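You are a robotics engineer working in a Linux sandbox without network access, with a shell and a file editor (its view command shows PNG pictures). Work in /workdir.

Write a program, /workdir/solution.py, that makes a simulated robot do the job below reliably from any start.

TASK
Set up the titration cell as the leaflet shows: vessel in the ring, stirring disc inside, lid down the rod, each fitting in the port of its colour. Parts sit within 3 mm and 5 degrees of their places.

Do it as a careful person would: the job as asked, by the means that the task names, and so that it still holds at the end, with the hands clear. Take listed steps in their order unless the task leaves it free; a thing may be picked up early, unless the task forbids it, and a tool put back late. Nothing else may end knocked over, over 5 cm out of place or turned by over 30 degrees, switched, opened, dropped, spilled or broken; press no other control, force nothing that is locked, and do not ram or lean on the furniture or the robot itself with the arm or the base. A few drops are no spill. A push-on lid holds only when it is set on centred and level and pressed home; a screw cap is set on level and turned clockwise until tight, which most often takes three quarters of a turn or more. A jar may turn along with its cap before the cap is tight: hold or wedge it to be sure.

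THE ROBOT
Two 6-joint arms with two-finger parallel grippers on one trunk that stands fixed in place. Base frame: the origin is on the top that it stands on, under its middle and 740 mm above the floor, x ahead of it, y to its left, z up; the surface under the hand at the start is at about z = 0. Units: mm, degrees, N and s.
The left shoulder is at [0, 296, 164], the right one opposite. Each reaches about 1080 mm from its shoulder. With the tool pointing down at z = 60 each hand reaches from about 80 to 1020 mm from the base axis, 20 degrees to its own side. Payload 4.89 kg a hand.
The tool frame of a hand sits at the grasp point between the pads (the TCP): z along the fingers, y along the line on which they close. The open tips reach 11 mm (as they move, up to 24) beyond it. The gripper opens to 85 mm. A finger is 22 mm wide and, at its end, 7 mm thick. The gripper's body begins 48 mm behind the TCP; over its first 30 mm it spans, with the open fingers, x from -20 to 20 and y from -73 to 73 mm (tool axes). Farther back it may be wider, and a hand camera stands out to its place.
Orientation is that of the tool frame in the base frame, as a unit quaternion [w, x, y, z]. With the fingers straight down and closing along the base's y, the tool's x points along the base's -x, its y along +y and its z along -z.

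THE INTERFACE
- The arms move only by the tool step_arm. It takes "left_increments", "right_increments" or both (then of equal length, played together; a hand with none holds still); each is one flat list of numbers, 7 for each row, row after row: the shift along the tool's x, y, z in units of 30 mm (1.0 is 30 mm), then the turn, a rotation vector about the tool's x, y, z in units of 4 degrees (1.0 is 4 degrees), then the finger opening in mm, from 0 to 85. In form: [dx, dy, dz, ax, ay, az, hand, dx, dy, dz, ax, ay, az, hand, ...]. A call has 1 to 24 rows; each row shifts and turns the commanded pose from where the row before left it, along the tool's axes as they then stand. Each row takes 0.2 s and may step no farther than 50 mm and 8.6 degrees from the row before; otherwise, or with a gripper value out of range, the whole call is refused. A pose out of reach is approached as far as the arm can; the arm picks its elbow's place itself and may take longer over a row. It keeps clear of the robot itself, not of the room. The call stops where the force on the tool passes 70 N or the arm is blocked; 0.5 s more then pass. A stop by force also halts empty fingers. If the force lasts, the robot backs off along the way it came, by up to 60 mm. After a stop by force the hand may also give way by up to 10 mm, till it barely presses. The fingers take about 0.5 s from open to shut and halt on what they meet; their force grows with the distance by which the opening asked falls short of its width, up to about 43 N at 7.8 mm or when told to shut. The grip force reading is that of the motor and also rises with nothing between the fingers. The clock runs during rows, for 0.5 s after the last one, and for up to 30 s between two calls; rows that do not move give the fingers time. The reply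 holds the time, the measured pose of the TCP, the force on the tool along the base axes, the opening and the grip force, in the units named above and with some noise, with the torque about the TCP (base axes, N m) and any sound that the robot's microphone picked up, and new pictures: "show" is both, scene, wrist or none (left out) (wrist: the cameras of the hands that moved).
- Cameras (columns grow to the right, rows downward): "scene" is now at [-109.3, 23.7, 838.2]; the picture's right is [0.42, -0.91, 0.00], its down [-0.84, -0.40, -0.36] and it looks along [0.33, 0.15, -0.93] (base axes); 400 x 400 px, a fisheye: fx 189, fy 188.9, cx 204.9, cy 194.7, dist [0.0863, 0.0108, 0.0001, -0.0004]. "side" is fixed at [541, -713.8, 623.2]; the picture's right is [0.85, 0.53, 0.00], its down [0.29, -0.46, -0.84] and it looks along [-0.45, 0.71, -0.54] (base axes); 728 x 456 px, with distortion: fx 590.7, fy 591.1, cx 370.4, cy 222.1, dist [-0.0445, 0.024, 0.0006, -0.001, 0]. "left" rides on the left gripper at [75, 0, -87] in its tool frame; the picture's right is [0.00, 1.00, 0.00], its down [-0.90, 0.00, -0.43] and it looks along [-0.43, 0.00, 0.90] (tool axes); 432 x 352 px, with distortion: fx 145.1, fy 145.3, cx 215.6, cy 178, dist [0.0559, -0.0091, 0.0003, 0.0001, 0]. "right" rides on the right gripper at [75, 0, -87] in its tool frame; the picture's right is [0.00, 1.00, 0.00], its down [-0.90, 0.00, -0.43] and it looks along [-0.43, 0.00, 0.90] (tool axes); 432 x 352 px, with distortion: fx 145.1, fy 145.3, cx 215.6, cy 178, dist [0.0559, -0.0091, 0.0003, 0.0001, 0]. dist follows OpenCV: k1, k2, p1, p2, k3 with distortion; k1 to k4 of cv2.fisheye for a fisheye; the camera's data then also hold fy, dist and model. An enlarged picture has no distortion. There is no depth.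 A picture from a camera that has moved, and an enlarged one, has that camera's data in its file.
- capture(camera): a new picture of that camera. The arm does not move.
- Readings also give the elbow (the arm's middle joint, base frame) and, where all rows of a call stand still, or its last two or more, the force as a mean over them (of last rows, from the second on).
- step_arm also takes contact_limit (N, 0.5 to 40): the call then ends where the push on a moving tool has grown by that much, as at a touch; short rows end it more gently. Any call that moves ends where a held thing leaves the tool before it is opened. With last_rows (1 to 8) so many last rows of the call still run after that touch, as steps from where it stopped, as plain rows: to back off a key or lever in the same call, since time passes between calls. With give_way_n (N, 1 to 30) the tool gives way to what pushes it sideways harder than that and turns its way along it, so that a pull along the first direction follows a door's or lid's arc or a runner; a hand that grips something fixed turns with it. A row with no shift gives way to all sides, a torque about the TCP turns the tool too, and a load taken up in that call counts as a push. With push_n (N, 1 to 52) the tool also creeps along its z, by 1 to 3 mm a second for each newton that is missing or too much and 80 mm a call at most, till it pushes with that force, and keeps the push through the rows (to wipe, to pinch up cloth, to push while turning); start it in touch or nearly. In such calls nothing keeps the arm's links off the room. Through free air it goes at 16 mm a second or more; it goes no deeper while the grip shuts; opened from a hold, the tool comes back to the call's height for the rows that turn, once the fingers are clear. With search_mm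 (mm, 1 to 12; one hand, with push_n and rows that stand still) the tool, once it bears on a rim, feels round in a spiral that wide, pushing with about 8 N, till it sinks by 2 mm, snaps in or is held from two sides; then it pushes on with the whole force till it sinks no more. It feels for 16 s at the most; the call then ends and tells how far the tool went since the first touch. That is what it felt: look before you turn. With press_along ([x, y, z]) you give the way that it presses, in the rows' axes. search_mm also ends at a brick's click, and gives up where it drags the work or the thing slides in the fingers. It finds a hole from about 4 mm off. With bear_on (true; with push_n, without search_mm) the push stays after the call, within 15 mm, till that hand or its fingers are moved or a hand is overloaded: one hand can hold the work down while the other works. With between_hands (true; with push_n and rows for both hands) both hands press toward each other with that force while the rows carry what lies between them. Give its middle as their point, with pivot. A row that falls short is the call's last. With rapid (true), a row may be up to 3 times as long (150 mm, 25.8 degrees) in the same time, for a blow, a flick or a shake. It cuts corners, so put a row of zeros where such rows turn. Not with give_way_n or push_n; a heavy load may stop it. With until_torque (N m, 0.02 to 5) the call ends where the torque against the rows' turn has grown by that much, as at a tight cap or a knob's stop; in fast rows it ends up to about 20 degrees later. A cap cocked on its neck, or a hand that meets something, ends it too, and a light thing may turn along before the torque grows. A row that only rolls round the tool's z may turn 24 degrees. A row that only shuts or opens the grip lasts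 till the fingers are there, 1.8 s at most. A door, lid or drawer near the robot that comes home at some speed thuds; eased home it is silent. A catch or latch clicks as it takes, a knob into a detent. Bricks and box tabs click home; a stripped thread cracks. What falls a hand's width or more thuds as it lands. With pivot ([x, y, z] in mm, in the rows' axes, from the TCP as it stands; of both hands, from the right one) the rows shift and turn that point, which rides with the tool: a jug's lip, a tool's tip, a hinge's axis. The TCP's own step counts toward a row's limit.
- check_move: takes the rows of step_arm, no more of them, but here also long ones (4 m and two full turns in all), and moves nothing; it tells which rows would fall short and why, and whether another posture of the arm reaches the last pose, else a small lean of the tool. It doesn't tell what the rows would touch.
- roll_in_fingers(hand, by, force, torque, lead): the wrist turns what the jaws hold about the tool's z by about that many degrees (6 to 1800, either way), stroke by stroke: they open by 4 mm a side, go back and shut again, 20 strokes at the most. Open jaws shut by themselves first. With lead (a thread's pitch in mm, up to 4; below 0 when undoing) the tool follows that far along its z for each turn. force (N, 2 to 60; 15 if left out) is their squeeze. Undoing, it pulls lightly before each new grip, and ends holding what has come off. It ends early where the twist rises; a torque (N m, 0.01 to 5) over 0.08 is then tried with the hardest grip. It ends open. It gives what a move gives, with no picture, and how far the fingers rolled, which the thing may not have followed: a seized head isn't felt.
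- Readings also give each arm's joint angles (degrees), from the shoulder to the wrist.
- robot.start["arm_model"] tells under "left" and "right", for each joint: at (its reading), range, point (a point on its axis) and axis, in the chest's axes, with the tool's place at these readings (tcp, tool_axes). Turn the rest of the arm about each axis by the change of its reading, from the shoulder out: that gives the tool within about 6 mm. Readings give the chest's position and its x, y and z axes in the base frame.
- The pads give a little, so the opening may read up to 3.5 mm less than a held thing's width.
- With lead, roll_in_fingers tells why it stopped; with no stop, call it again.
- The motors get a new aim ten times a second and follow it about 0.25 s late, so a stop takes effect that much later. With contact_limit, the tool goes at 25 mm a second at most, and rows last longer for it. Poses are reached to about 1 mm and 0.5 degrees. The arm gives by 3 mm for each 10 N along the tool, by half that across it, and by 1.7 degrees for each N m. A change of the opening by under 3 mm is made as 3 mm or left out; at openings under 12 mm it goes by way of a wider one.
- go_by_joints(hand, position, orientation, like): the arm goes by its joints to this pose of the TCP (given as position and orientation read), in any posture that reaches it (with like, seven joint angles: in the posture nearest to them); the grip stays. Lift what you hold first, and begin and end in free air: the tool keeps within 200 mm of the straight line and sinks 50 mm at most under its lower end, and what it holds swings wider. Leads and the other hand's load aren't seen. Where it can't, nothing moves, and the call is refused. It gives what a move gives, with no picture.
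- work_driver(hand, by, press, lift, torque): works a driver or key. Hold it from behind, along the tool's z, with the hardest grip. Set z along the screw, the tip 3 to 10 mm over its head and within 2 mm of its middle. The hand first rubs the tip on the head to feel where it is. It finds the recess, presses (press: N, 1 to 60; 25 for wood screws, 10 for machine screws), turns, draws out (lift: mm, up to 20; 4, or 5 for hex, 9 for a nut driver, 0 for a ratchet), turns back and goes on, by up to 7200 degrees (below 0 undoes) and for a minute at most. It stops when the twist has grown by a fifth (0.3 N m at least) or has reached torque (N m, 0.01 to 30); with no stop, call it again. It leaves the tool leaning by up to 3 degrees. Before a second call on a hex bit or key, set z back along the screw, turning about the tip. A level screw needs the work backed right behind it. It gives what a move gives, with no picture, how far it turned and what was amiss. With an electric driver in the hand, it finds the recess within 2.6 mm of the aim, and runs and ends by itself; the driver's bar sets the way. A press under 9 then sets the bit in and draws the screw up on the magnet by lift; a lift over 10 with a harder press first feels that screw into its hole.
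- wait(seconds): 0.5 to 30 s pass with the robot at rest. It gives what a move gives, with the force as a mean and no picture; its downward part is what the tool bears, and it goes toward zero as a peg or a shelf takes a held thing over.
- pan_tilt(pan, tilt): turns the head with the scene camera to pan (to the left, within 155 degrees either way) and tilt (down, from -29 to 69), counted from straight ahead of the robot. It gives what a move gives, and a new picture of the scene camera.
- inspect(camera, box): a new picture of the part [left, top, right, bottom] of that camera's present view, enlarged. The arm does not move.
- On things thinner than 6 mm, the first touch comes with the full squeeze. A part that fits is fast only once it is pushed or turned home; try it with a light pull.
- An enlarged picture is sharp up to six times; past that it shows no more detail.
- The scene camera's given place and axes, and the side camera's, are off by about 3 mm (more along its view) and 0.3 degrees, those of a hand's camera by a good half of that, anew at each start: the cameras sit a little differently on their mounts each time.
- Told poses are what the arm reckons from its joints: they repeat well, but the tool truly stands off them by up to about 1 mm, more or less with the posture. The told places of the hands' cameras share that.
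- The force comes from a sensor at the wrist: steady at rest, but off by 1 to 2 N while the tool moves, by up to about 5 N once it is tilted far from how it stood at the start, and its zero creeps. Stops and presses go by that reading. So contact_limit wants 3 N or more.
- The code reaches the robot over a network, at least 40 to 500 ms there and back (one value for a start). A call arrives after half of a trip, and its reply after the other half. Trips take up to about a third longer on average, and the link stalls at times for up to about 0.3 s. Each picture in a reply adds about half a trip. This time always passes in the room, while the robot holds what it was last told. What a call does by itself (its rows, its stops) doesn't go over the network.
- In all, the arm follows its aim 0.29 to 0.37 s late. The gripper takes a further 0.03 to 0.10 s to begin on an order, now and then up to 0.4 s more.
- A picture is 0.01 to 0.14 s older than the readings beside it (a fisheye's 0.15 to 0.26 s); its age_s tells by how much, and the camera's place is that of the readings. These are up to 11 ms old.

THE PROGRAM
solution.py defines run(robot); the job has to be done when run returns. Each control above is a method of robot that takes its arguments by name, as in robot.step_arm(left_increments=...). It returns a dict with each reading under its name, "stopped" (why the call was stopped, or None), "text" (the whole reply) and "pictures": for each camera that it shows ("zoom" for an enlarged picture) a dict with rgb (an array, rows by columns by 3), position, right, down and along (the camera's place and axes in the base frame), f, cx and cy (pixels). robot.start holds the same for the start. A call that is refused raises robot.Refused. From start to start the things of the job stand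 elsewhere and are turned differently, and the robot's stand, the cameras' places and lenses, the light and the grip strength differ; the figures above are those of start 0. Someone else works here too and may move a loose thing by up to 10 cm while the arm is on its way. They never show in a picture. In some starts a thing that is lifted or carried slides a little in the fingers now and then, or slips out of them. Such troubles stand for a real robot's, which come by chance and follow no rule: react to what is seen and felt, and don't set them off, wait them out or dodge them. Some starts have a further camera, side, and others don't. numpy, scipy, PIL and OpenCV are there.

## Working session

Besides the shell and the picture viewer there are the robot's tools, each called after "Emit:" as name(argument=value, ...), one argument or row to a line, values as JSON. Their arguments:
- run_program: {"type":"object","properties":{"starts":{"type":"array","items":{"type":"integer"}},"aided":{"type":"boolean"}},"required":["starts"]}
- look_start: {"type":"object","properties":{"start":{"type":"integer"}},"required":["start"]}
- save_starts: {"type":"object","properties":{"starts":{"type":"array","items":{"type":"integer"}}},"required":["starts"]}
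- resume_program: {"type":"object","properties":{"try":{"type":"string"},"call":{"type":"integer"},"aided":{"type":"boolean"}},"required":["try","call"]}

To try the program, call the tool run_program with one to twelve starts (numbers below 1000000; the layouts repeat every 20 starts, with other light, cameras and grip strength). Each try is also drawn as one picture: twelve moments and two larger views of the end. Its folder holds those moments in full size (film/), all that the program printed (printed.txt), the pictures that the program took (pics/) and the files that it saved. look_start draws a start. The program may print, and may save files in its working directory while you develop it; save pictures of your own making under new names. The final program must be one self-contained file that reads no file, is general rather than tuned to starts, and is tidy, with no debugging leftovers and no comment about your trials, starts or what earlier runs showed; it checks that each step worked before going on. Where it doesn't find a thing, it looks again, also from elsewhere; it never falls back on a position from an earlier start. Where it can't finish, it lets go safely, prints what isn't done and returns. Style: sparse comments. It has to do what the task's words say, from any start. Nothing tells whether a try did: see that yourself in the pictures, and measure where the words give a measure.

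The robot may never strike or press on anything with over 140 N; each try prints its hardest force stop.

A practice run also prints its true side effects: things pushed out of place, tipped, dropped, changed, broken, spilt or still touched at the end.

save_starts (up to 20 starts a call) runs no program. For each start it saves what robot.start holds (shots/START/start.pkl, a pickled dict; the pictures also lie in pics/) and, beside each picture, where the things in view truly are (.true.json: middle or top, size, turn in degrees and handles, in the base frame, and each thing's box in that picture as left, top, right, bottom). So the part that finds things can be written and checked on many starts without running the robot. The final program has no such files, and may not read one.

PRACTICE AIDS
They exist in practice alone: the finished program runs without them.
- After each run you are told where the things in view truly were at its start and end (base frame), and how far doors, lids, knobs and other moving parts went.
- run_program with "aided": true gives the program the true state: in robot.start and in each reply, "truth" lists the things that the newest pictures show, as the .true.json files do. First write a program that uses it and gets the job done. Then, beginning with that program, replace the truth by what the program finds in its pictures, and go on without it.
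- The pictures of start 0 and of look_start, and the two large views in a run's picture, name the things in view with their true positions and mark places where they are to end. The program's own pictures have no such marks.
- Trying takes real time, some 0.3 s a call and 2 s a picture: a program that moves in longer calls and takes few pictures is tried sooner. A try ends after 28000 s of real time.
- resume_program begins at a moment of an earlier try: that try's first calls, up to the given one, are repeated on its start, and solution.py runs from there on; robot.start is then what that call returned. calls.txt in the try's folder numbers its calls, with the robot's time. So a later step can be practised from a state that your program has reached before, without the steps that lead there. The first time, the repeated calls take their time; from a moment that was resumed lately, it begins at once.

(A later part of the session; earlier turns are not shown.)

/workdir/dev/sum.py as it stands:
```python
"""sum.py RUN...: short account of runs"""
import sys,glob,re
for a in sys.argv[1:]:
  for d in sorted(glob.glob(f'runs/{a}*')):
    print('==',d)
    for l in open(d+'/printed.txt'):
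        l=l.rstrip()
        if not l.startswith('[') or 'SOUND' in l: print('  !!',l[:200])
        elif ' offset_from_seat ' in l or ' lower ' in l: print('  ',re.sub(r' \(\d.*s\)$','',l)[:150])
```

```bash
cd /workdir && cp -r src src_030 && python dev/sum.py 030 | cut -c1-140; grep -h "plan_grasp\|free_spot\|SHORT\|reaches" runs/030_start{11,14}/printed.txt | cut -c1-170
```

```text
== runs/030_start0
   [ 54    82] lower vessel left 0.7 xy [-0.1  0.4] F [0.1, 0.6, 0.3]
   [ 61    90] offset_from_seat vessel [-0.6  0.2 -1.7 -0.2  0.6 -0. ] g0.75 #38
   [ 97   149] offset_from_seat stirring disc None g0.13 #121
   [124   193] lower stirring disc left 0.5 xy [0.  0.3] F [-0.2, 0.8, -0.3]
   [132   201] offset_from_seat stirring disc [ 1.2  0.4  0.1  0.  -0.   0. ] g0.81 #210
   [160   248] lower lid left -0.3 xy [ 0.  -0.7] F [0.2, 1.1, 0.6]
   [167   256] offset_from_seat lid [ 0.5 -0.5  0.  -0.   0.1 -0. ] g0.87 #225
   [214   326] lower septum plug left 5.4 xy [0.1 0.2] F [0.1, -0.2, 0.6]
   [220   333] offset_from_seat septum plug [ 0.   0.3  5.1 -0.6  0.2  0. ] g0.91 #267
   [232   348] offset_from_seat septum plug [-0.1  0.2  0.2 -0.5 -0.1  0. ] g0.94 #270
   [260   390] lower dosing tip left 1.5 xy [ 0.  -0.1] F [0.1, 0.0, 0.8]
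   [266   396] offset_from_seat dosing tip [-0.1 -0.1 -0.1 -0.5  0.3 -0. ] g0.89 #285
   [294   439] lower platinum electrode left 1.0 xy [-0.   0.2] F [-0.4, -0.4, 0.8]
   [301   446] offset_from_seat platinum electrode [-0.1  0.2 -0.6 -0.1 -0.3 -0. ] g0.87 #300
   [328   482] lower drying tube left 1.0 xy [-0.4 -0.2] F [0.1, -0.2, 0.5]
   [335   490] offset_from_seat drying tube [-0.2 -0.3  0.6  0.2 -0.2  0. ] g0.80 #315
  !! The cell is set up.
  !! views 99 cpu 39
== runs/030_start11
   [ 55    90] lower vessel left -0.7 xy [ 0.1 -0.1] F [0.0, -0.1, 0.8]
   [ 62    98] offset_from_seat vessel [-0.3  1.4 -0.4  0.8  0.2 -0. ] g0.85 #38
   [ 95   161] offset_from_seat stirring disc None g0.14 #121
   [122   207] lower stirring disc left -0.1 xy [0.2 0.2] F [-0.6, -0.5, -0.1]
   [130   216] offset_from_seat stirring disc [ 0.2 -0.4 -0.3  0.  -0.  -0. ] g0.91 #210
   [158   265] lower lid left 0.2 xy [0.5 0.1] F [-0.6, -0.4, -0.3]
   [165   273] offset_from_seat lid [-0.3 -0.6  0.5 -0.   0.1  0.5] g0.89 #225
   [212   346] lower septum plug left 5.0 xy [-0.1  0.3] F [-0.5, 0.1, -0.9]
   [218   353] offset_from_seat septum plug [ 0.1 -0.3  1.9  0.6 -0.   0. ] g0.89 #261
   [229   368] offset_from_seat septum plug [ 0.1 -0.3 -0.1  0.   0.1 -0. ] g0.89 #264
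   [257   412] lower dosing tip left 0.6 xy [-0.5  0.3] F [0.0, 0.3, 0.1]
   [264   420] offset_from_seat dosing tip [ 0.1 -0.1 -0.5 -0.5 -0.8  0. ] g0.91 #279
   [292   464] lower platinum electrode left 1.3 xy [0.4 0.4] F [-0.8, -0.5, 0.4]
   [299   472] offset_from_seat platinum electrode [-0.3 -0.3 -0.1  0.2  0.3  0. ] g0.86 #294
   [326   511] lower drying tube left 0.2 xy [-0.1 -0.3] F [-0.5, 0.6, 0.9]
   [333   519] offset_from_seat drying tube [ 0.   0.   0.5  0.1 -0.1 -0. ] g0.82 #309
  !! The cell is set up.
  !! views 99 cpu 37
== runs/030_start14
   [ 56    86] lower vessel left -0.6 xy [0.1 1.2] F [-0.4, 0.1, 0.2]
   [ 63    94] offset_from_seat vessel [ 0.4 -0.5 -0.4  0.2 -0.4 -0. ] g0.83 #38
   [ 96   150] offset_from_seat stirring disc None g0.07 #121
   [123   195] lower stirring disc left -0.1 xy [0.4 0.2] F [0.1, -0.1, -0.1]
   [131   204] offset_from_seat stirring disc [-0.6  0.3  0.1  0.  -0.   0. ] g0.84 #210
  !! lid: the stand is not to be found
   [198   301] lower lid left -3.2 xy [-0.1  0.3] F [-0.9, 0.2, 0.1]
   [205   309] offset_from_seat lid [ 0.2 -0.6 -0.  -0.2  0.3  0.2] g0.91 #260
   [252   378] lower septum plug left 6.2 xy [0.1 0.3] F [0.4, -0.7, 0.8]
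   [258   384] offset_from_seat septum plug [-0.3 -0.2  6.1 -0.1 -0.3 -0. ] g0.81 #298
   [269   398] offset_from_seat septum plug [-0.3 -0.3  0.3 -0.2 -0.2  0. ] g0.91 #301
   [297   439] lower dosing tip left -0.8 xy [0.2 0.3] F [0.4, -0.3, 0.5]
   [304   447] offset_from_seat dosing tip [ 0.1 -0.1 -0.4 -0.7 -0.2  0. ] g0.87 #316
   [332   490] lower platinum electrode left -0.2 xy [ 0.1 -0.8] F [0.4, 0.0, 0.5]
   [339   498] offset_from_seat platinum electrode [-0.3  0.3  0.4  0.1  0.1  0. ] g0.78 #331
   [366   535] lower drying tube left 0.7 xy [-0.   0.2] F [0.7, 0.0, 0.6]
   [373   543] offset_from_seat drying tube [ 0.3  0.   0.7  0.  -0.2 -0. ] g0.73 #346
  !! The cell is set up.
  !! views 119 cpu 52
[ 33    52] plan_grasp vessel tray 1032 bite 31.5 tool [264.3 278.1  72.6] tilt 0 lean 0 roll 2 swing -2/45 (0.9s)
[ 67   104] plan_grasp stirring disc tray 686 bite 5.5 tool [188.5 320.   30.4] tilt 39 lean 75 roll -48 swing -35/88 (0.8s)
[ 82   137] free_spot [244.2 228.2   8. ] (0.1s)
[100   167] plan_grasp stirring disc tray 1206 bite 6.5 tool [249.1 227.7  34.5] tilt 0 lean 0 roll -14 swing -16/88 (2.0s)
[135   222] plan_grasp lid tray 1056 bite 17.0 tool [229.  168.1  39.4] tilt 0 lean 0 roll -126 swing -30/88 (0.5s)
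[189   312] plan_grasp septum plug tray 365 bite 12.5 tool [ 207.8 -308.7  101.7] tilt 10 lean 10 roll -68 swing -6/19 (0.4s)
[234   373] plan_grasp dosing tip tray 346 bite 18.0 tool [ 212.3 -227.7  109.9] tilt 0 lean 0 roll -41 swing -19/19 (1.0s)
[269   424] plan_grasp platinum electrode tray 406 bite 19.0 tool [ 209.1 -353.2  121.7] tilt 20 lean 20 roll -16 swing 17/19 (0.3s)
[304   477] plan_grasp drying tube tray 380 bite 22.0 tool [ 209.7 -269.5  144. ] tilt 0 lean 0 roll 6 swing -6/19 (0.5s)
[ 34    49] plan_grasp vessel tray 812 bite 31.5 tool [268.8 330.6  73.1] tilt 10 lean 10 roll 2 swing 13/51 (0.7s)
[ 68   100] plan_grasp stirring disc tray 1464 bite 5.0 tool [195.8 287.7  37.3] tilt 20 lean 20 roll -9 swing -5/88 (1.1s)
[ 83   128] free_spot [258.4 240.4   8. ] (0.1s)
[101   156] plan_grasp stirring disc tray 1229 bite 6.5 tool [257.  238.8  35.3] tilt 0 lean 0 roll -17 swing -13/88 (2.0s)
[136   209] plan_grasp lid tray 312 bite 17.0 tool [293.2 148.9  39.7] tilt 0 lean 0 roll 11 swing -27/88 (0.2s)
[229   346] plan_grasp septum plug tray 490 bite 13.0 tool [ 221.3 -263.3  101.6] tilt 0 lean 0 roll -52 swing -8/29 (0.7s)
[274   402] plan_grasp dosing tip tray 422 bite 18.0 tool [ 238.4 -181.   109.7] tilt 0 lean 0 roll -18 swing -27/29 (1.4s)
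[309   451] plan_grasp platinum electrode tray 501 bite 18.5 tool [ 215.8 -304.1  122.5] tilt 10 lean 10 roll -5 swing 5/29 (0.5s)
[344   503] plan_grasp drying tube tray 472 bite 22.5 tool [ 229.9 -222.2  144.8] tilt 0 lean 0 roll 4 swing -19/88 (0.9s)
```

View /workdir/runs/030_start11/film.png

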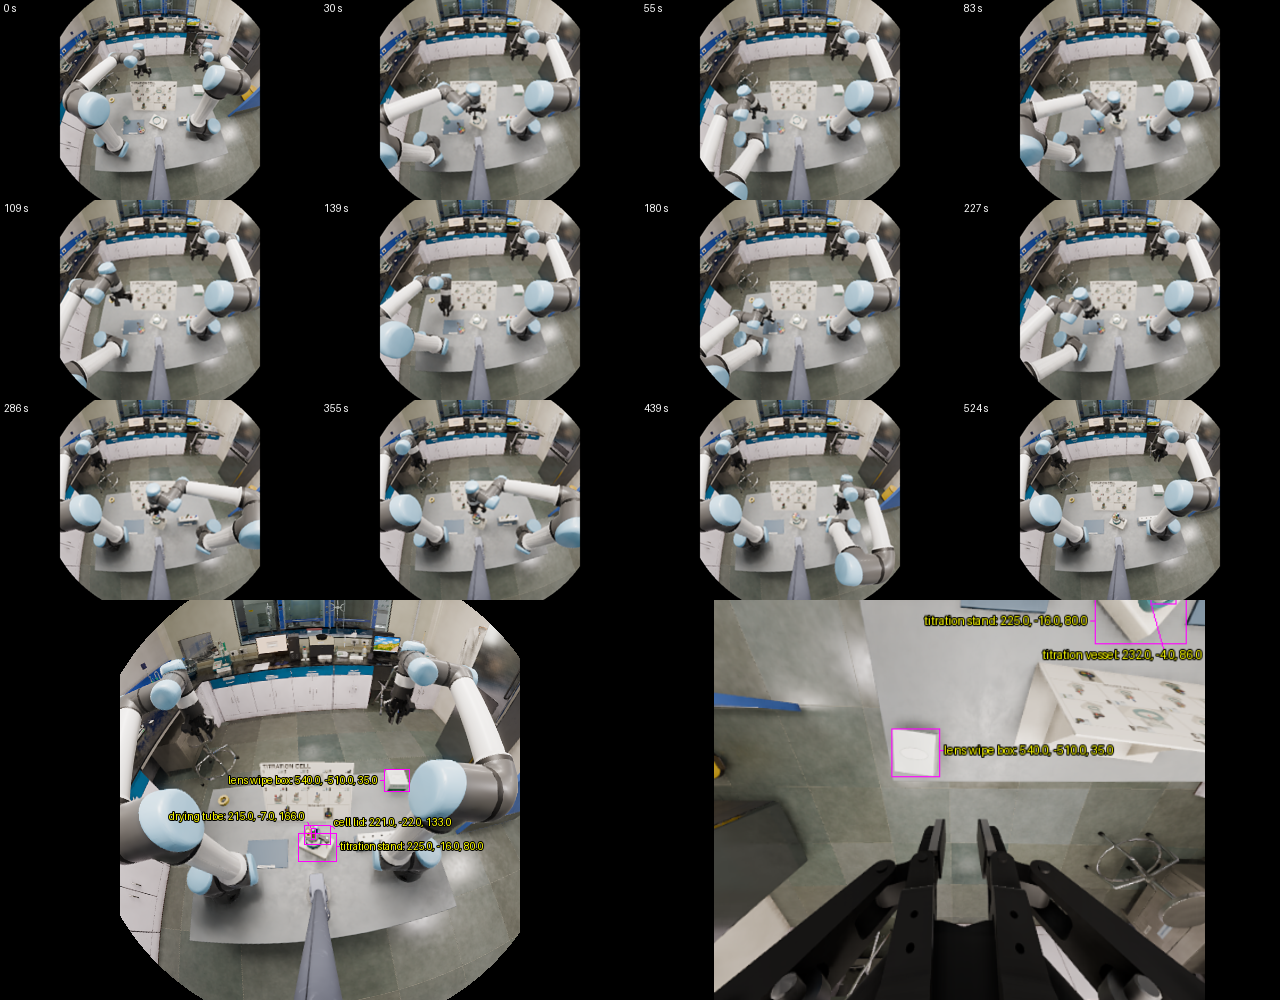

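```bash
cd /workdir && ls && wc -l src/*.py && cat build.sh && ls runs | tail -20
```

```text
__pycache__
build.sh
dev
mont.py
pics
runs
shots
solution.py
src
src_030
start0
v
   76 src/a_head.py
  168 src/b_shapes.py
  272 src/c_vision.py
  209 src/d_arm.py
  559 src/e_job.py
 1284 total
#!/bin/bash
cd /workdir
cat src/*.py > solution.py
if [ "$1" = dev ]; then cat dev/hook.py >> solution.py; fi
python -m py_compile solution.py && wc -l solution.py
023_start0
023_start1
023_start11
023_start14
023_start17
023_start9
024_start11
025_start0
025_start1
025_start11
025_start9
026_start0
027_start0
027_start11
027_start14
028_start11
029_start11
030_start0
030_start11
030_start14
```

```bash
cd /workdir && cat src/e_job.py
```

```text
# --------------------------------------------------------------------- job

SEEN = 0.4          # the grade from which a fit counts as a sighting
HIGH = 330          # the hand's height for looking round, well over the leaflet
STANDOFF = 45
TOUCH = 5
RACK_BELOW = np.vstack([circle(22, z, 12) for z in range(-70, -5, 12)])
LEANS = (0, 10, -10, 20, -20, 30, -30, 40, -40, 45, -45)
DISC_ATTITUDES = [spin(a) @ pitch(tilt) @ rise(-5)
                  for tilt, step in ((0, 360), (18, 60), (36, 30), (54, 24), (72, 20), (90, 20))
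                  for a in range(0, 360, step)]


def resting_poses(part, fallen):
    """The ways a part may stand, or else lie, as poses about the origin."""
    if part is LID:
        return [rise(20 if fallen else 26) @ spin(a) @ pose((0, ROD, 0)) for a in range(0, 360, 15)]
    if fallen:
        return [spin(a) @ rise(part.width / 2 + 2) @ pitch(90) @ rise(-part.shape.middle[2])
                for a in range(0, 360, 20)]
    return [rise(RACK_TOP if part in FITTINGS else 6)]


def in_rack(part, T):
    return part in FITTINGS and tilt_of(T) < 20


def visible_shape(part, T):
    if part is DISC:
        return part.shaded
    return part.socketed if in_rack(part, T) else part.shape


def spread_of(part, T):
    """How far a rough sighting may be off."""
    if in_rack(part, T):
        return 3, 3, 1, 1, 1, 0
    return (2, 2, 3, 5, 5, 5) if part is DISC else (4, 4, 4, 8, 8, 6)


def settled(part, T):
    """T without what the fit cannot tell: a slight tilt, and a round part's turn."""
    middle, axis = apply(T, part.shape.middle), T[:3, 2]
    if part is DISC and axis[2] < 0:
        axis = -axis
    tilt = angle_between(UP, axis)
    if tilt < (12 if part is DISC else 4):
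        tilt = 0
    heading = heading_of(T) if part is LID else 0
    return pose(middle, unit(np.cross(UP, axis)) * tilt) @ spin(heading) @ pose(-part.shape.middle)


def ways_to_hold(part, tilt):
    """Poses of the part in the tool frame, each with a cost."""
    if part is LID:
        turns = {side + off: abs(off) / 10 + (side == 90)
                 for side in (90, 270) for off in (0, 15, -15, 30, -30)}
    else:
        turns = dict.fromkeys(range(0, 360, 15), 0)
    steep = part is DISC and tilt > 0
    for turn, cost in turns.items():
        for lean in LEANS + ((60, -60, 75, -75, 90, -90) if steep else ()):
            for shift in (0, 5, -5) if part is DISC else (0,):
                yield (pose((shift, 0, 0)) @ inv(part.hold(turn, lean)),
                       cost + min(abs(lean), 45) / 8 + abs(shift) / 5)


def lean_of(held):
    """How far the disc leans in the fingers, whichever face is up."""
    return wrap(2 * np.degrees(np.arctan2(held[0, 2], held[2, 2]))) / 2


def askew(part, held):
    """Whether this is the disc, held so that the fingers would not fit into the vessel."""
    return part is DISC and (abs(lean_of(held)) > 6 or abs(apply(held, DISC.shape.middle)[0]) > 2.5)


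def kept_off(tool, openings, floor, tray):
    """The tool's pose, raised until the fingers clear the floor and the tray."""
    tool = rise(max(0, floor + 2 - min(lowest_of_hand(tool, gap) for gap in openings))) @ tool
    while min(clearance(tool, gap, tray) for gap in openings) < 1.5:
        tool = rise(1) @ tool
    return tool


class Job:
    """Keeps what is known of the scene: the cell's pose, and sightings of the loose parts."""

    def __init__(self, robot):
        self.left, self.right = Arm(robot, 'left'), Arm(robot, 'right')
        self.refused = robot.Refused
        self.active, self.ready = None, []
        self.cell, self.seated = None, []
        self.sightings, self.homes, self.blocked = {}, {}, []
        self.ceiling = ROD_TOP + 15

    # ------------------------------------------------------------ moving

    def above(self, arm, T):
        """T, raised until hand and load pass over everything on the table."""
        return rise(max(0, self.ceiling - arm.lowest(T))) @ T

    def travel(self, arm, goal):
        lifted = self.above(arm, arm.aim)
        if lifted[2, 3] > arm.aim[2, 3] + 2:
            arm.go(lifted, 25)
        goal = self.above(arm, goal)
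        tightest = max(arm.path(arm.aim, goal, 30), key=lambda T: norm(arm.eased(T) - T))
        if norm(arm.eased(tightest) - tightest) > 10:
            arm.go(self.above(arm, arm.eased(tightest)))
        arm.go(goal)

    def approach(self, arm, goal):
        self.travel(arm, goal)
        if arm.go(goal, 5, TOUCH):
            raise Trouble('something is in the way')

    def park(self, arm):
        self.travel(arm, pose((540, 385 * arm.sign, 450)) @ DOWN)

    def use(self, arm):
        """Gives the table to this arm; the first time, it calibrates and looks over its side."""
        if self.active is not arm:
            self.park(self.right if arm is self.left else self.left)
            self.active = arm
        if arm not in self.ready:
            self.travel(arm, pose((330, 130 * arm.sign, HIGH)) @ DOWN)
            table = np.median(arm.picture(circle(240, 0, 12, 290, 130 * arm.sign))['rgb'], (0, 1))
            arm.white = (table / table.mean()).astype(np.float32)
            self.calibrate(arm)
            self.take_stock(arm)
            self.ready.append(arm)
        return arm

    # ------------------------------------------------------------ seeing

    def survey(self, arm, lanes, x=330):
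        arm.swing_limit, views = BLIND_SWING, []
        for y in lanes:
            self.travel(arm, arm.eased(pose((x, y * arm.sign, HIGH)) @ DOWN))
            views.append(View(arm.picture(circle(240, 0, 12, x - 40, y * arm.sign)), arm))
        return views

    def look(self, arm, shape, T, roll=0, back=0, aside=80, height=HIGH):
        """Two enlarged views of a thing, from either side."""
        over = arm.upright((*apply(T, shape.middle)[:2], height), roll)
        stations = [over @ pose((-back, side, 0)) for side in (aside, -aside)]
        shift = max((arm.eased(S)[:3, 3] - S[:3, 3] for S in stations), key=norm)
        views = []
        for station in stations:
            self.travel(arm, arm.eased(pose(shift) @ station))
            views.append(arm.view(shape, T))
        return views

    def cell_shape(self, painted=False):
        """What shows best of the cell: the stand, or once it is on, the lid."""
        shapes = [part.shape.shifted(part.seat[:3, 3]) for part in self.seated if part is not DISC]
        shapes = shapes[1:] if LID in self.seated else [STAND] + shapes
        return Shape(sum((s.walls for s in shapes), []), sum((s.rings for s in shapes), []),
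                     shapes[0].paint if painted else [], shapes[0].middle)

    def cell_guesses(self, arm):
        """Where to look for the cell: where last seen, then wherever a survey shows it."""
        if self.cell is not None:
            yield self.cell
        shape = self.cell_shape(painted=True)
        rests = [spin(a) for a in range(0, 360, 20)]
        for x in (330, 300, 220, 430):
            views = self.survey(arm, (140, 0, -140) if x == 330 else (210, 80, -50, -180), x)
            found = [(None, 0)]
            for T in candidates(shape, rests, views, lambda places: 1, keep=4):
                seen = showing(views, apply(T, shape.middle))
                T = fit(shape, T, seen, (3, 3, 2, 0, 0, 8))[0]
                found.append(fit(shape, best_heading(shape, T, seen), seen, (1, 1, 2, 0, 0, 3)))
            T, value = max(found, key=lambda f: f[1])
            if value > SEEN:
                yield pose((*T[:2, 3], 0)) @ spin(heading_of(T))
        raise Trouble('the stand is not to be found')

    def find_cell(self, arm, roll=0, back=55, aside=60, hiders=()):
        shape = self.cell_shape().behind(hiders)
        for guess in self.cell_guesses(arm):
            views = self.look(arm, shape, guess, roll, back, aside, height=0)
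            T, value = fit(shape, guess, views, (3, 3, 0, 0, 0, 3))
            if min(grade(shape, T, [view]) for view in views) > 0.8 * SEEN and value > SEEN:
                self.cell = T
                return views

    def calibrate(self, arm):
        """Finds how the camera sits on the hand, from views all round the cell."""
        shape = self.cell_shape()
        for guess in self.cell_guesses(arm):
            views = []
            for roll, height in ((-135, 200), (-45, 250), (45, 200), (135, 250)):
                self.travel(arm, arm.upright(guess[:3, 3] + height * UP, roll))
                views.append(arm.view(shape, guess))
            fits = [fit(shape, guess, [view], (5, 5, 4, 0, 0, 3))[0] for view in views]
            place = np.mean([T[:3, 3] for T in fits], 0) * (1, 1, 0)
            turn = np.median([heading_of(inv(guess) @ T) for T in fits])
            shift = np.mean([(place - T[:3, 3]) @ view.camera[:3, :3]
                             for T, view in zip(fits, views)], 0)
            for view in views:
                view.camera = view.camera @ pose(shift)
            T = refine(shape, pose(place) @ spin(heading_of(guess) + turn), views, pose(place),
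                       (3, 3, 0, 0, 0, 3), mount=(2, 2, 2, 0.3, 0.3, 0.3))
            if min(grade(shape, T, [view]) for view in views) > SEEN:
                self.cell, arm.correction = T, inv(views[0].told) @ views[0].camera
                return

    def scan(self, part, views, fallen):
        """The likeliest poses of a loose part in the views of a survey."""
        def allowed(places):
            return norm(places[:, :2] - self.cell[:2, 3], axis=1) > 50

        if part is DISC:
            return [pose(place) @ rise(-5) for place in bright_spots(views, 11, 4 * fallen)[:4]]
        rests = resting_poses(part, fallen)
        shape = visible_shape(part, rests[0])
        found = [fit(shape, T, showing(views, apply(T, shape.middle)), spread_of(part, T))
                 for T in candidates(shape, rests, views, allowed)]
        poses = []
        for T, value in sorted(found, key=lambda f: -f[1]):
            if value > 0.1 and all(norm(apply(T, shape.middle) - apply(U, shape.middle)) > 15
                                   for U in poses):
                poses.append(T)
        return poses[:2]

    def take_stock(self, arm):
        """Surveys the arm's own side for the loose parts that belong there."""
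        views = self.survey(arm, (-10, 110, 230, 350))
        for part in PARTS:
            if part not in self.seated and self.arm_for(part) is arm:
                self.sightings[part] = self.scan(part, views, fallen=False)
        return views

    def arm_for(self, part, y=0):
        """The arm on the part's usual side, unless it lies well over on the other."""
        return self.left if y > (100 if part in FITTINGS else -100) else self.right

    def part_guesses(self, part):
        """Where to look for a part: where last seen, then in ever wider surveys."""
        usual = self.arm_for(part)
        if usual not in self.ready:
            self.use(usual)
        yield from self.sightings[part]
        views = self.take_stock(self.use(usual))
        yield from self.sightings[part]
        yield from self.scan(part, views, fallen=True)
        across = (460, 320, 190, 60, -70, -200)
        other = self.left if usual is self.right else self.right
        for arm, x, lanes in ((usual, 260, across), (usual, 430, across), (other, 330, across[:4])):
            views = self.survey(self.use(arm), lanes, x)
            for fallen in (False, True):
                yield from self.scan(part, views, fallen)
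        raise Trouble('it is not to be found')

    def locate(self, part):
        """Finds a loose part, with the arm that is to take it."""
        for guess in self.part_guesses(part):
            shape = visible_shape(part, guess)
            middle = apply(guess, shape.middle)
            arm = self.use(self.arm_for(part, middle[1]))
            arm.mind(self.obstacles([]))
            views = self.look(arm, shape, guess)
            guesses = [pose(middle) @ T for T in DISC_ATTITUDES] if part is DISC else [guess]
            T, value = best_fit(shape, guesses, views, spread_of(part, guess))
            if value > (0.55 if part is DISC else SEEN):
                self.sightings[part] = [settled(part, T)]
                return arm, views

    def sight_load(self, arm):
        """Measures how the part sits in the fingers, in case it has slid."""
        part = arm.part
        views = [arm.view(part.shaded, arm.tool @ arm.held)]
        T = arm.tool @ arm.held
        frame = T @ rise(part.pinch) @ spin(np.degrees(np.arctan2(-arm.held[1, 0], arm.held[1, 1])))
        tilt, turn = 0 if part is DISC else 6, 4 if part is LID else 0
        best = fit(part.shaded, T, views, (0.4, 0, 0.4, 0, 0.3, 0), frame)[1]
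        # One view tells little about depth, so a freer fit has to be clearly better.
        for across, margin in ((0.3, 0.05 if part is LID else 0.12), (3, 0.15)):
            slid, value = fit(part.shaded, T, views, (across, 0, 4, 0, tilt, turn), frame)
            if value > max(best + margin, SEEN):
                best, arm.held = value, inv(arm.tool) @ slid

    def offset_from_seat(self, arm, part):
        """Where the part is seen, relative to its seat; None if it is not seen there."""
        own = part.shape.shifted(part.seat[:3, 3])
        back, aside = (75, 22) if part is DISC else (55, 60)
        views = self.find_cell(arm, np.clip(arm.roll_at(arm.aim), -120, 120), back, aside, own.walls)
        others = [] if part is DISC else self.cell_shape().shifted(-part.seat[:3, 3]).walls
        shape = (part.socketed if part in FITTINGS else part.shape).behind(others)
        seat = self.cell @ part.seat
        if part is DISC:
            guesses = [seat] + [seat @ pose(place) for place in circle(11, 0, 6)]
            T, value = best_fit(shape, guesses, views, (4, 4, 1, 0, 0, 0))
        else:
            T, value = best_fit(shape, [seat, seat @ rise(9)], views, (2, 2, 4, 2, 2, 2))
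        return inv(seat) @ T if value > SEEN else None

    # ---------------------------------------------------------- planning

    def obstacles(self, without, near=None):
        clouds = [apply(self.cell, np.vstack([STAND_BASE, STAND.skin]))] + self.blocked
        clouds += [apply(T, RACK_BELOW) for part, T in self.homes.items() if in_rack(part, T)]
        for part in PARTS:
            if part in self.seated and part not in without:
                clouds.append(apply(self.cell @ part.seat, part.shape.skin))
            elif part not in without:
                clouds += [apply(T, part.shape.skin) for T in self.sightings.get(part, [])[:1]]
        points = np.vstack(clouds)
        return points if near is None else points[norm(points - near, axis=1) < 200]

    def strain(self, arm, tool):
        """A cost for an awkward posture; infinite for one that the arm cannot take."""
        roll, tilt = abs(arm.roll_at(tool)), angle_between(tool[:3, 2], -UP)
        wrist_height = apply(tool, (0, 0, -242))[2]
        cramp = np.interp(wrist_height, (272, 317, 442), (252, 228, 195)) - norm(arm.wrist_offset(tool))
        if roll > ROLL_LIMIT or tilt > 52 or cramp > 25 or arm.swing_at(tool) > arm.swing_limit:
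            return np.inf
        return roll / 100 + tilt / 40 + max(0, cramp + 5) / 4

    def seat_pose(self, part, held, turn):
        """The tool's pose with the part at its seat, or as near as the finger tips allow."""
        tool = self.cell @ part.seat @ rise(part.drop) @ spin(turn) @ inv(held)
        floor = LID_TOP + 1 if part in FITTINGS else 0
        return rise(max(0, floor - lowest_of_hand(tool, part.width))) @ tool

    def seat_turns(self, arm, part, held):
        """The turns about the seat's axis that leave the hand room, best first."""
        points = self.obstacles([part, VESSEL, LID], apply(self.cell, part.seat[:3, 3]))
        options = []
        for turn in [0] if part is LID else range(0, 360, 15):
            tool = self.seat_pose(part, held, turn)
            room = min(clearance(rise(up) @ tool, part.width + part.slack, points) for up in (0, 20))
            cost = self.strain(arm, tool) + max(0, 8 - room)
            if room > 0.5 and np.isfinite(cost):
                options.append((cost, turn))
        return [turn for _, turn in sorted(options)]

    def plan_grasp(self, arm, part, tray):
        T = self.sightings[part][0]
        skin = apply(T, part.shape.skin)
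        points = np.vstack([self.obstacles([part], T[:3, 3]), skin])
        floor = T[2, 3] if in_rack(part, T) else max(skin[:, 2].min(), 0)
        options = []
        for held, cost in ways_to_hold(part, tilt_of(T)):
            tool = T @ inv(held)
            if np.isinf(self.strain(arm, tool)):
                continue
            tool = kept_off(tool, (part.width, part.gape), floor, tray)
            tool = tool @ pose((0, (inv(tool) @ T)[1, 3], 0))
            held = inv(tool) @ T
            bite = part.bite(held)
            room = min(clearance(tool @ rise(-back), part.gape, points) for back in (0, 20, 40))
            if bite > 3 and room > 1:
                cost += self.strain(arm, tool) + 0.8 * max(0, 7 - bite) + max(0, 7 - room)
                options.append((cost + 12 * askew(part, held), tool))
        for _, tool in sorted(options, key=lambda option: option[0])[:60]:
            before = tool @ rise(-STANDOFF)
            if part is DISC or self.seat_turns(arm, part, inv(tool) @ T):
                if arm.reaches(self.above(arm, before), before, tool):
                    return tool
        raise Trouble('there is no way to take hold of it')

    # ---------------------------------------------------------- handling

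    def pick(self, part):
        arm, views = self.locate(part)
        T = self.sightings[part][0]
        tool = self.plan_grasp(arm, part, on_tray(T[:3, 3], 60, 3, views))
        shape, held = visible_shape(part, T), inv(tool) @ T
        arm.grip = part.gape
        self.approach(arm, tool @ rise(-STANDOFF))
        view = arm.view(shape, T)
        if fit(shape, T, [view], (1.5, 1.5, 1, 2, 2, 1))[1] < 0.8 * SEEN:
            raise Trouble('it has been moved')
        T = fit(shape, T, views + [view], (1, 1, 1, 0, 0, 0))[0]
        if arm.go(T @ inv(held), 4, TOUCH):
            tips = [(0, y * (part.gape / 2 + 4), finger_reach(part.gape)) for y in (-1, 1)]
            arm.go(arm.tool @ rise(-1.5), touch=TOUCH)
            if part.bite(inv(arm.tool) @ T) < 3:
                self.blocked.append(apply(arm.tool, tips))
                arm.go(arm.aim @ rise(-STANDOFF), 10)
                raise Trouble('a finger met something')
        self.sightings[part] = []
        arm.take(part, T)
        self.sightings[part], self.blocked = [T], []
        self.homes.setdefault(part, T)
        arm.go(rise(part.entry + 8 if in_rack(part, T) else 25) @ arm.aim, 10)

    def set_down(self, arm, goal):
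        """Lowers the hand to about the goal, till it or its load bears, and lets go."""
        part = arm.part
        self.approach(arm, rise(12) @ goal)
        arm.go(rise(-10) @ goal, 2, TOUCH)
        arm.go(rise(0.5) @ arm.tool)
        self.sightings[part] = [arm.tool @ arm.held]
        arm.release(part.gape)
        arm.go(arm.aim @ rise(-STANDOFF), 10)

    def free_spot(self, arm):
        """A bare place on the tray from which the disc can be taken with the fingers upright."""
        home = self.homes[VESSEL][:3, 3]
        views = self.survey(arm, arm.sign * home[1] - np.array([120, 0]))
        spots, points = on_tray(home, 200, 10, views, margin=28), self.obstacles([DISC])
        if not len(spots):
            raise Trouble('there is no room to lay it flat')
        room = norm(spots[:, None, :2] - points[:, :2], axis=2).min(1)
        cramp = np.maximum(0, 265 - norm(spots[:, :2] - arm.foot, axis=1))
        return spots[np.argmax(np.minimum(room, 80) - 3 * cramp)]

    def lay_flat(self, arm):
        """Lays a disc that is held askew on the tray, to be taken afresh."""
        spot, lean = self.free_spot(arm), lean_of(arm.held)
        points = self.obstacles([DISC], spot)
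        options = []
        for heading in range(0, 360, 15):
            tool = spin(heading) @ DOWN @ pitch(-np.clip(lean, -42, 42))
            tool = pose((*spot[:2] - apply(tool @ arm.held, DISC.shape.middle)[:2], 0)) @ tool
            tool = rise(spot[2] - arm.lowest(tool)) @ tool
            room = min(clearance(rise(up) @ tool, DISC.gape, points) for up in (0, 25, 50))
            cost = self.strain(arm, tool) + max(0, 15 - room)
            if room > 1 and np.isfinite(cost):
                options.append((cost, tool))
        for _, tool in sorted(options, key=lambda option: option[0]):
            if arm.reaches(self.above(arm, tool), tool):
                return self.set_down(arm, tool)
        raise Trouble('there is no room to lay it flat')

    def lower(self, arm, part, goal):
        """Lowers the part until it bears; tells how far it stayed above its seat."""
        if part is DISC:
            arm.go(goal, 2, TOUCH)
        elif arm.go(rise(1.5) @ goal, 2, 14):
            if part is PLUG:
                arm.press(25)
        elif not arm.go(rise(-7) @ goal, 1, 4):
            raise Trouble('its seat is not under it')
        return arm.tool[2, 3] - goal[2, 3]

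    def insert(self, arm, part):
        self.travel(arm, arm.upright(arm.aim[:3, 3], np.clip(arm.roll_at(arm.aim), -150, 150)))
        self.sight_load(arm)
        if askew(part, arm.held):
            return self.lay_flat(arm)
        turns = self.seat_turns(arm, part, arm.held)
        roll = arm.roll_at(self.seat_pose(part, arm.held, turns[0])) if turns else 0
        self.find_cell(arm, np.clip(roll, -135, 135))
        for turn in self.seat_turns(arm, part, arm.held):
            goal = self.seat_pose(part, arm.held, turn)
            if arm.reaches(self.above(arm, goal), goal):
                break
        else:
            self.put_back(arm)
            raise Trouble('it could not be brought to its seat as it was held')
        hover = rise(part.entry - part.drop + 7)
        self.approach(arm, hover @ goal)
        self.sight_load(arm)
        shape = self.cell_shape()
        view = arm.view(shape, self.cell)
        if len(view.outline(shape, self.cell)[0]) > 0.3 * len(shape.edges):
            if fit(shape, self.cell, [view], (1.5, 1.5, 0, 0, 0, 1))[1] < 0.7 * SEEN:
                raise Trouble('the stand has been moved')
            self.cell = fit(shape, self.cell, [view], (0.6, 0.6, 0, 0, 0, 0.3))[0]
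        goal = self.seat_pose(part, arm.held, turn)
        arm.go(hover @ goal, 2, TOUCH)
        near_enough = {DISC: 10, PLUG: 7}.get(part, 4)
        if self.lower(arm, part, goal) > near_enough:
            if part is DISC:
                raise Trouble('the fingers met the vessel')
            arm.press(8, search=4)
            goal[:2, 3] = arm.tool[:2, 3]
            if self.lower(arm, part, goal) > near_enough:
                raise Trouble('it does not go into its seat')
        self.ceiling = max(self.ceiling, part.seat[2, 3] + part.top + 15)
        arm.release(part.width + part.slack)
        if part is DISC:
            self.shed_disc(arm)
        arm.go(arm.aim @ rise(-35), 8)

    def shed_disc(self, arm):
        """Draws the fingers in from the vessel's wall, and feels that the disc has left them."""
        for _ in range(4):
            arm.set_grip(15)
            if arm.opening < 18:
                return
            arm.go(rise(7) @ arm.aim, 4)
            arm.set_grip(DISC.width + DISC.slack)

    def put_back(self, arm):
        self.set_down(arm, self.sightings[arm.part][0] @ inv(arm.held))

    def press_home(self, arm, part, height):
        """Presses on the top of a fitting with the shut fingers."""
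        top = apply(self.cell @ part.seat, (part.top + finger_reach(0)) * UP)
        points = self.obstacles([part, VESSEL, LID], top)
        tools = [arm.upright(top, roll) for roll in range(-150, 151, 15)]
        tool = max(tools, key=lambda T: min(clearance(T, 0, points), 12) - self.strain(arm, T))
        arm.grip = 0.0
        self.approach(arm, rise(height + 8) @ tool)
        arm.go(rise(-5) @ tool, 2, TOUCH)
        arm.press(45 if part is PLUG else 20)
        arm.go(rise(30) @ arm.aim, 10)
        arm.set_grip(60)

    def confirm(self, arm, part):
        """Whether the part is seen in its seat; a fitting that stands proud is pressed home."""
        offset = self.offset_from_seat(arm, part)
        if offset is None:
            return False
        if part is DISC:
            return True
        centred = norm(offset[:2, 3]) < 3.5 and tilt_of(offset) < 6
        if centred and part in FITTINGS and (part is PLUG or offset[2, 3] > 2):
            self.press_home(arm, part, offset[2, 3])
            offset = self.offset_from_seat(arm, part)
            if offset is None or offset[2, 3] > 3:
                raise Trouble('it does not go home')
        self.sightings[part] = [self.cell @ part.seat @ offset]
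        return centred and offset[2, 3] < 3

    def install(self, part):
        """Does whichever stage is due, until the part is seen in its seat."""
        for _ in range(16):
            try:
                if self.active.part:
                    self.insert(self.active, part)
                elif part in self.homes and self.confirm(self.active, part):
                    self.seated.append(part)
                    return True
                else:
                    self.pick(part)
            except (Trouble, self.refused) as trouble:
                print(f'{part.name}: {trouble}')
        return False

    def assemble(self):
        for arm in (self.left, self.right):
            arm.go(rise(max(0, HIGH - arm.aim[2, 3])) @ arm.aim)
        self.use(self.left)
        for part in PARTS:
            if not self.install(part):
                return

    def withdraw(self, arm):
        if arm.part:
            self.put_back(arm)
        self.park(arm)


def run(robot):
    job = Job(robot)
    for stage in (job.assemble, lambda: job.withdraw(job.left), lambda: job.withdraw(job.right)):
        try:
            stage()
        except (Trouble, robot.Refused) as trouble:
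            print(trouble)
    missing = [part.name for part in PARTS if part not in job.seated]
    print('Not done: ' + ', '.join(missing) if missing else 'The cell is set up.')
```

```bash
cd /workdir && cat src/a_head.py src/b_shapes.py
```

```text
"""Sets up the titration cell: vessel, stirring disc, lid and the four fittings.

Things are found by matching outlines and colours of simple models in the hand
cameras' pictures. Poses are 4 x 4 matrices in the base frame; mm and degrees.
"""
import cv2
import numpy as np
from numpy.linalg import inv, norm
from scipy.spatial.transform import Rotation

UP = np.array([0.0, 0.0, 1.0])


class Trouble(Exception):
    """A step did not go as planned; it may be tried again."""


# ---------------------------------------------------------------- geometry

def pose(place=(0, 0, 0), turn=(0, 0, 0)):
    T = np.eye(4)
    T[:3, :3] = Rotation.from_rotvec(np.array(turn, float), degrees=True).as_matrix()
    T[:3, 3] = place
    return T


def turn_of(T):
    return Rotation.from_matrix(T[:3, :3]).as_rotvec(degrees=True)


def spin(angle):
    return pose(turn=(0, 0, angle))


def pitch(angle):
    return pose(turn=(0, angle, 0))


def rise(height):
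    return pose((0, 0, height))


def apply(T, points):
    return np.asarray(points, float) @ T[:3, :3].T + T[:3, 3]


def unit(v):
    return v / np.maximum(norm(v, axis=-1, keepdims=True), 1e-9)


def angle_between(a, b):
    return np.degrees(np.arctan2(norm(np.cross(a, b)), np.dot(a, b)))


def tilt_of(T):
    return angle_between(T[:3, 2], UP)


def heading_of(T):
    return np.degrees(np.arctan2(T[1, 0] - T[0, 1], T[0, 0] + T[1, 1]))


def wrap(angle):
    return (angle + 180) % 360 - 180


def grid(xs, ys, z):
    x, y = np.meshgrid(xs, ys)
    return np.dstack([x, y, np.full(x.shape, z)])


def circle(radius, z, count, x=0.0, y=0.0):
    a = (np.arange(count) + 0.5) * 2 * np.pi / count
    return np.c_[x + radius * np.cos(a), y + radius * np.sin(a), np.full(count, z)]


# ------------------------------------------------------------------ models

class Shape:
    """A thing made of upright cylinders (x, y, radius, bottom, top), in its own frame.

    rings are the circles (x, y, radius, z) that show as edges, paint lists
    (colour, points, weight), and hiders are other things' cylinders that stand in the way.
    """

    def __init__(self, walls, rings, paint, middle, hiders=()):
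        self.walls, self.rings, self.paint = list(walls), list(rings), list(paint)
        self.middle, self.hiders = np.array(middle, float), list(hiders)
        loops = [circle(r, z, int(12 + 1.5 * r), x, y) for x, y, r, z in self.rings]
        self.edges = np.vstack(loops)
        self.tangents = np.vstack([unit(np.cross(UP, loop - loop.mean(0))) for loop in loops])
        self.skin = np.vstack([circle(r, z, int(8 + r), x, y) for x, y, r, z0, z1 in self.walls
                               for z in np.linspace(z0, z1, 2 + int((z1 - z0) / 6))])

    def behind(self, hiders):
        return Shape(self.walls, self.rings, self.paint, self.middle, self.hiders + list(hiders))

    def shifted(self, by):
        dx, dy, dz = by
        return Shape([(x + dx, y + dy, r, z0 + dz, z1 + dz) for x, y, r, z0, z1 in self.walls],
                     [(x + dx, y + dy, r, z + dz) for x, y, r, z in self.rings],
                     [(colour, np.add(spots, by), weight) for colour, spots, weight in self.paint],
                     self.middle + by)

    def outline(self, eye):
        """Points and tangents of the edges that can be seen from the eye."""
        points, tangents = [self.edges], [self.tangents]
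        for x, y, r, z0, z1 in self.walls:
            away = np.hypot(eye[0] - x, eye[1] - y)
            if away > 1.2 * r and z1 - z0 > 5:
                z = np.linspace(z0 + 1.5, z1 - 1.5, 2 + int((z1 - z0) / 4))
                for side in (-1, 1):
                    a = np.arctan2(eye[1] - y, eye[0] - x) + side * np.arccos(r / away)
                    points.append(np.outer(z, UP) + (x + r * np.cos(a), y + r * np.sin(a), 0))
                    tangents.append(np.tile(UP, (len(z), 1)))
        points, tangents = np.vstack(points), np.vstack(tangents)
        keep = ~self.hides(points, eye)
        return points[keep], tangents[keep]

    def hides(self, points, eye):
        hidden = np.zeros(len(points), bool)
        way = eye - points
        flat = (way[:, :2] ** 2).sum(1) + 1e-9
        for x, y, r, z0, z1 in self.walls + self.hiders:
            a, b = ((z - points[:, 2]) / (way[:, 2] + 1e-9) for z in (z0 + 0.2, z1 - 0.2))
            first, last = np.maximum(np.minimum(a, b), 0), np.minimum(np.maximum(a, b), 1)
            start = points[:, :2] - (x, y)
            t = np.clip(-(start * way[:, :2]).sum(1) / flat, first, last)
            hidden |= (first < last) & (norm(start + t[:, None] * way[:, :2], axis=1) < r - 0.2)
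        return hidden


def lathe(walls, rings, paint, middle):
    return Shape([(0, 0) + w for w in walls], [(0, 0) + r for r in rings], paint, (0, 0, middle))


def fitting(colour, walls, rings, painted):
    radius = walls[0][0]
    inner = np.vstack([circle(0.7 * radius, z, 6) for z in painted])
    outer = circle(2.2 * radius, painted[0], 12)
    return lathe(walls, rings, [(colour, inner, 1.4), (colour, outer, -1)], walls[0][2] / 2)


def finger_reach(opening):
    """How far the finger tips reach beyond the TCP."""
    return 24 - 57 * (1 - np.sqrt(1 - (opening / 114 - 0.1) ** 2))


def hand_boxes(opening):
    """Boxes (low corner, high corner) around the hand in its tool frame: pads first, camera last."""
    h, tip = opening / 2, finger_reach(opening)
    finger = [((-11, h, tip - 38), (11, h + 8, tip)),
              ((-13.5, h + 5, tip - 42), (13.5, h + 14, tip - 18)),
              ((-14, h, tip - 56), (14, min(h + 32, 73), tip - 42)),
              ((-20, min(h, 12), -48), (20, min(h + 45, 73), tip - 56))]
    both = [box for a, b in finger for box in ((a, b), ((a[0], -b[1], a[2]), (b[0], -a[1], b[2])))]
    body = [((-20, -73, -78), (20, 73, -48)), ((-42, -62, -280), (42, 62, -78))]
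    return np.array(both + body + [((38, -25, -112), (98, 25, -68))], float)


class Part:
    """A part with the way to hold it and its seat in the stand's frame.

    It is pinched across its width at a height on its axis, with the tips overlap beyond
    that point, and let go by opening slack wider. It travels entry from the mouth of
    its seat to the seat, the last drop of that on its own.
    """

    def __init__(self, name, shape, width, pinch, overlap, seat, entry, slack=8, drop=0):
        self.name, self.shape, self.seat = name, shape, pose(seat)
        self.width, self.pinch, self.overlap = width, pinch, overlap
        self.entry, self.slack, self.drop = entry, slack, drop
        self.gape = min(85, width + 14 + width // 5)
        self.bottom, self.top = shape.skin[:, 2].min(), shape.edges[:, 2].max()
        self.socketed = shape.behind([(0, 0, 40, -70, 0)])
        self.shaded = Shape(shape.walls, shape.rings, [], shape.middle)
        ends = [wall[3:] for wall in shape.walls if abs(2 * wall[2] - width) < 2.5]
        self.waist = np.outer(np.arange(np.min(ends), np.max(ends), 0.5), UP)

    def hold(self, turn, lean):
        """The tool's pose in the part's frame."""
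        return (rise(self.pinch) @ spin(turn) @ pitch(180 + lean)
                @ rise(self.overlap - finger_reach(self.width)))

    def bite(self, held):
        """The length along which the pads bear on it."""
        x, _, z = apply(held, self.waist).T
        return 0.5 * np.sum((np.abs(x) < 10.5) & (np.abs(z - finger_reach(self.width) + 19) < 17.5))


# The stand's frame lies on the table under the ring's middle, with y towards the rod.
ROD, ROD_TOP, STAND_TOP, RIM_TOP, LID_TOP = 66.0, 160.0, 46.0, 126.0, 138.0
RACK_TOP, TRAY_TOP = 74.0, 8.0
PORTS = {'red': (-12.5, -12.5), 'yellow': (12.5, -12.5),
         'blue': (-12.5, 12.5), 'green': (12.5, 12.5)}

STAND = Shape(
    walls=[(0, 0, 38, STAND_TOP, 61), (0, ROD, 5, STAND_TOP, ROD_TOP - 1.5)],
    rings=[(0, 0, 38, 61), (0, 0, 38, STAND_TOP), (0, 0, 32.7, 61),
           (0, ROD, 3.5, ROD_TOP), (0, ROD, 5, STAND_TOP)],
    paint=[('teal', circle(35.3, 61, 16), 0.9), ('teal', circle(47, 50, 12), -0.7),
           ('light', [(x, y, STAND_TOP) for x in (-38, -22, 22, 38) for y in (58, 74)], 0.8),
           ('light', [(x, y, STAND_TOP) for x in (-38, -22, 22, 38) for y in (-68, -80)], -0.8)],
    middle=(0, 0, 61))
STAND_BASE = np.array([(x, y, z) for x in range(-50, 51, 10) for y in range(-56, 85, 10)
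                       for z in (10, 22, 34, STAND_TOP) if z == STAND_TOP or abs(x) == 50
                       or y in (-56, 84)])

VESSEL = Part('vessel', lathe(
    [(30, 0.5, 80)], [(30, 80), (27, 79), (30, 0.5)],
    [('glass', np.vstack([circle(12, 70, 6), circle(26, 78, 16), circle(20, 30, 8)]), 1.4),
     ('glass', circle(44, 70, 16), -0.7)], 45),
    width=60, pinch=63, overlap=16, seat=(0, 0, STAND_TOP), entry=15, slack=22)
DISC = Part('stirring disc', lathe(
    [(11, 1, 9), (10, 0, 10)], [(10, 10), (11, 9), (11, 6), (11, 4), (11, 1), (10, 0)],
    [('light', np.vstack([circle(6, 10, 6), circle(6, 0, 6)]), 3.5),
     ('light', circle(19, 5, 12), -3.5)], 5),
    width=22, pinch=5, overlap=6, seat=(0, 0, 50), entry=RIM_TOP - 50, slack=3.5, drop=56)
LID = Part('lid', Shape(
    [(0, 0, 35, -12, -0.3), (0, ROD, 12, -12, 7.7), (0, 0, 26, -19, -15)],
    [xy + (r, 0) for xy in PORTS.values() for r in (10.87, 6.4)]
    + [(0, 0, 35, -0.3), (0, ROD, 12, 7.7), (0, ROD, 5.45, 7.7)],
    [(colour, circle(8.6, 0, 8, *xy), 0.3) for colour, xy in PORTS.items()],
    (0, 0, -6)).shifted((0, -ROD, 0)),
    width=24, pinch=-2, overlap=9, seat=(0, ROD, LID_TOP), entry=34)
PLUG = Part('septum plug', fitting(
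    'red', [(8, 0, 18), (5, -13, 0)], [(8, 0), (7.9, 17.8), (4, 18.2), (5, -13)], (16, 11, 6)),
    width=16, pinch=11, overlap=8, seat=PORTS['red'] + (LID_TOP,), entry=14)
TIP = Part('dosing tip', fitting(
    'yellow', [(7, 0, 31.7), (2.8, 31.7, 35.5), (4.7, -15, 0), (2, -56, -16)],
    [(7, 1), (7, 31.7), (2.8, 35.5), (4.7, -15), (2, -56)], (28, 19, 10)),
    width=14, pinch=21, overlap=9, seat=PORTS['yellow'] + (LID_TOP,), entry=58)
ELECTRODE = Part('platinum electrode', fitting(
    'blue', [(7.5, 0, 44), (4, 44, 50), (4.7, -57, 0)],
    [(7.5, 0), (7.5, 44), (3.7, 49.6), (4.7, -57)], (40, 24, 8)),
    width=15, pinch=34, overlap=10, seat=PORTS['blue'] + (LID_TOP,), entry=61)
TUBE = Part('drying tube', fitting(
    'green', [(8.5, 58, 70), (8, 0, 58), (4.7, -15, 0)],
    [(8, 0), (8, 10), (8.5, 58), (8.5, 70), (7, 72.5), (4.7, -15)], (70, 63, 5)),
    width=17, pinch=58, overlap=12, seat=PORTS['green'] + (LID_TOP,), entry=16)
FITTINGS = [PLUG, TIP, ELECTRODE, TUBE]
PARTS = [VESSEL, DISC, LID] + FITTINGS
```

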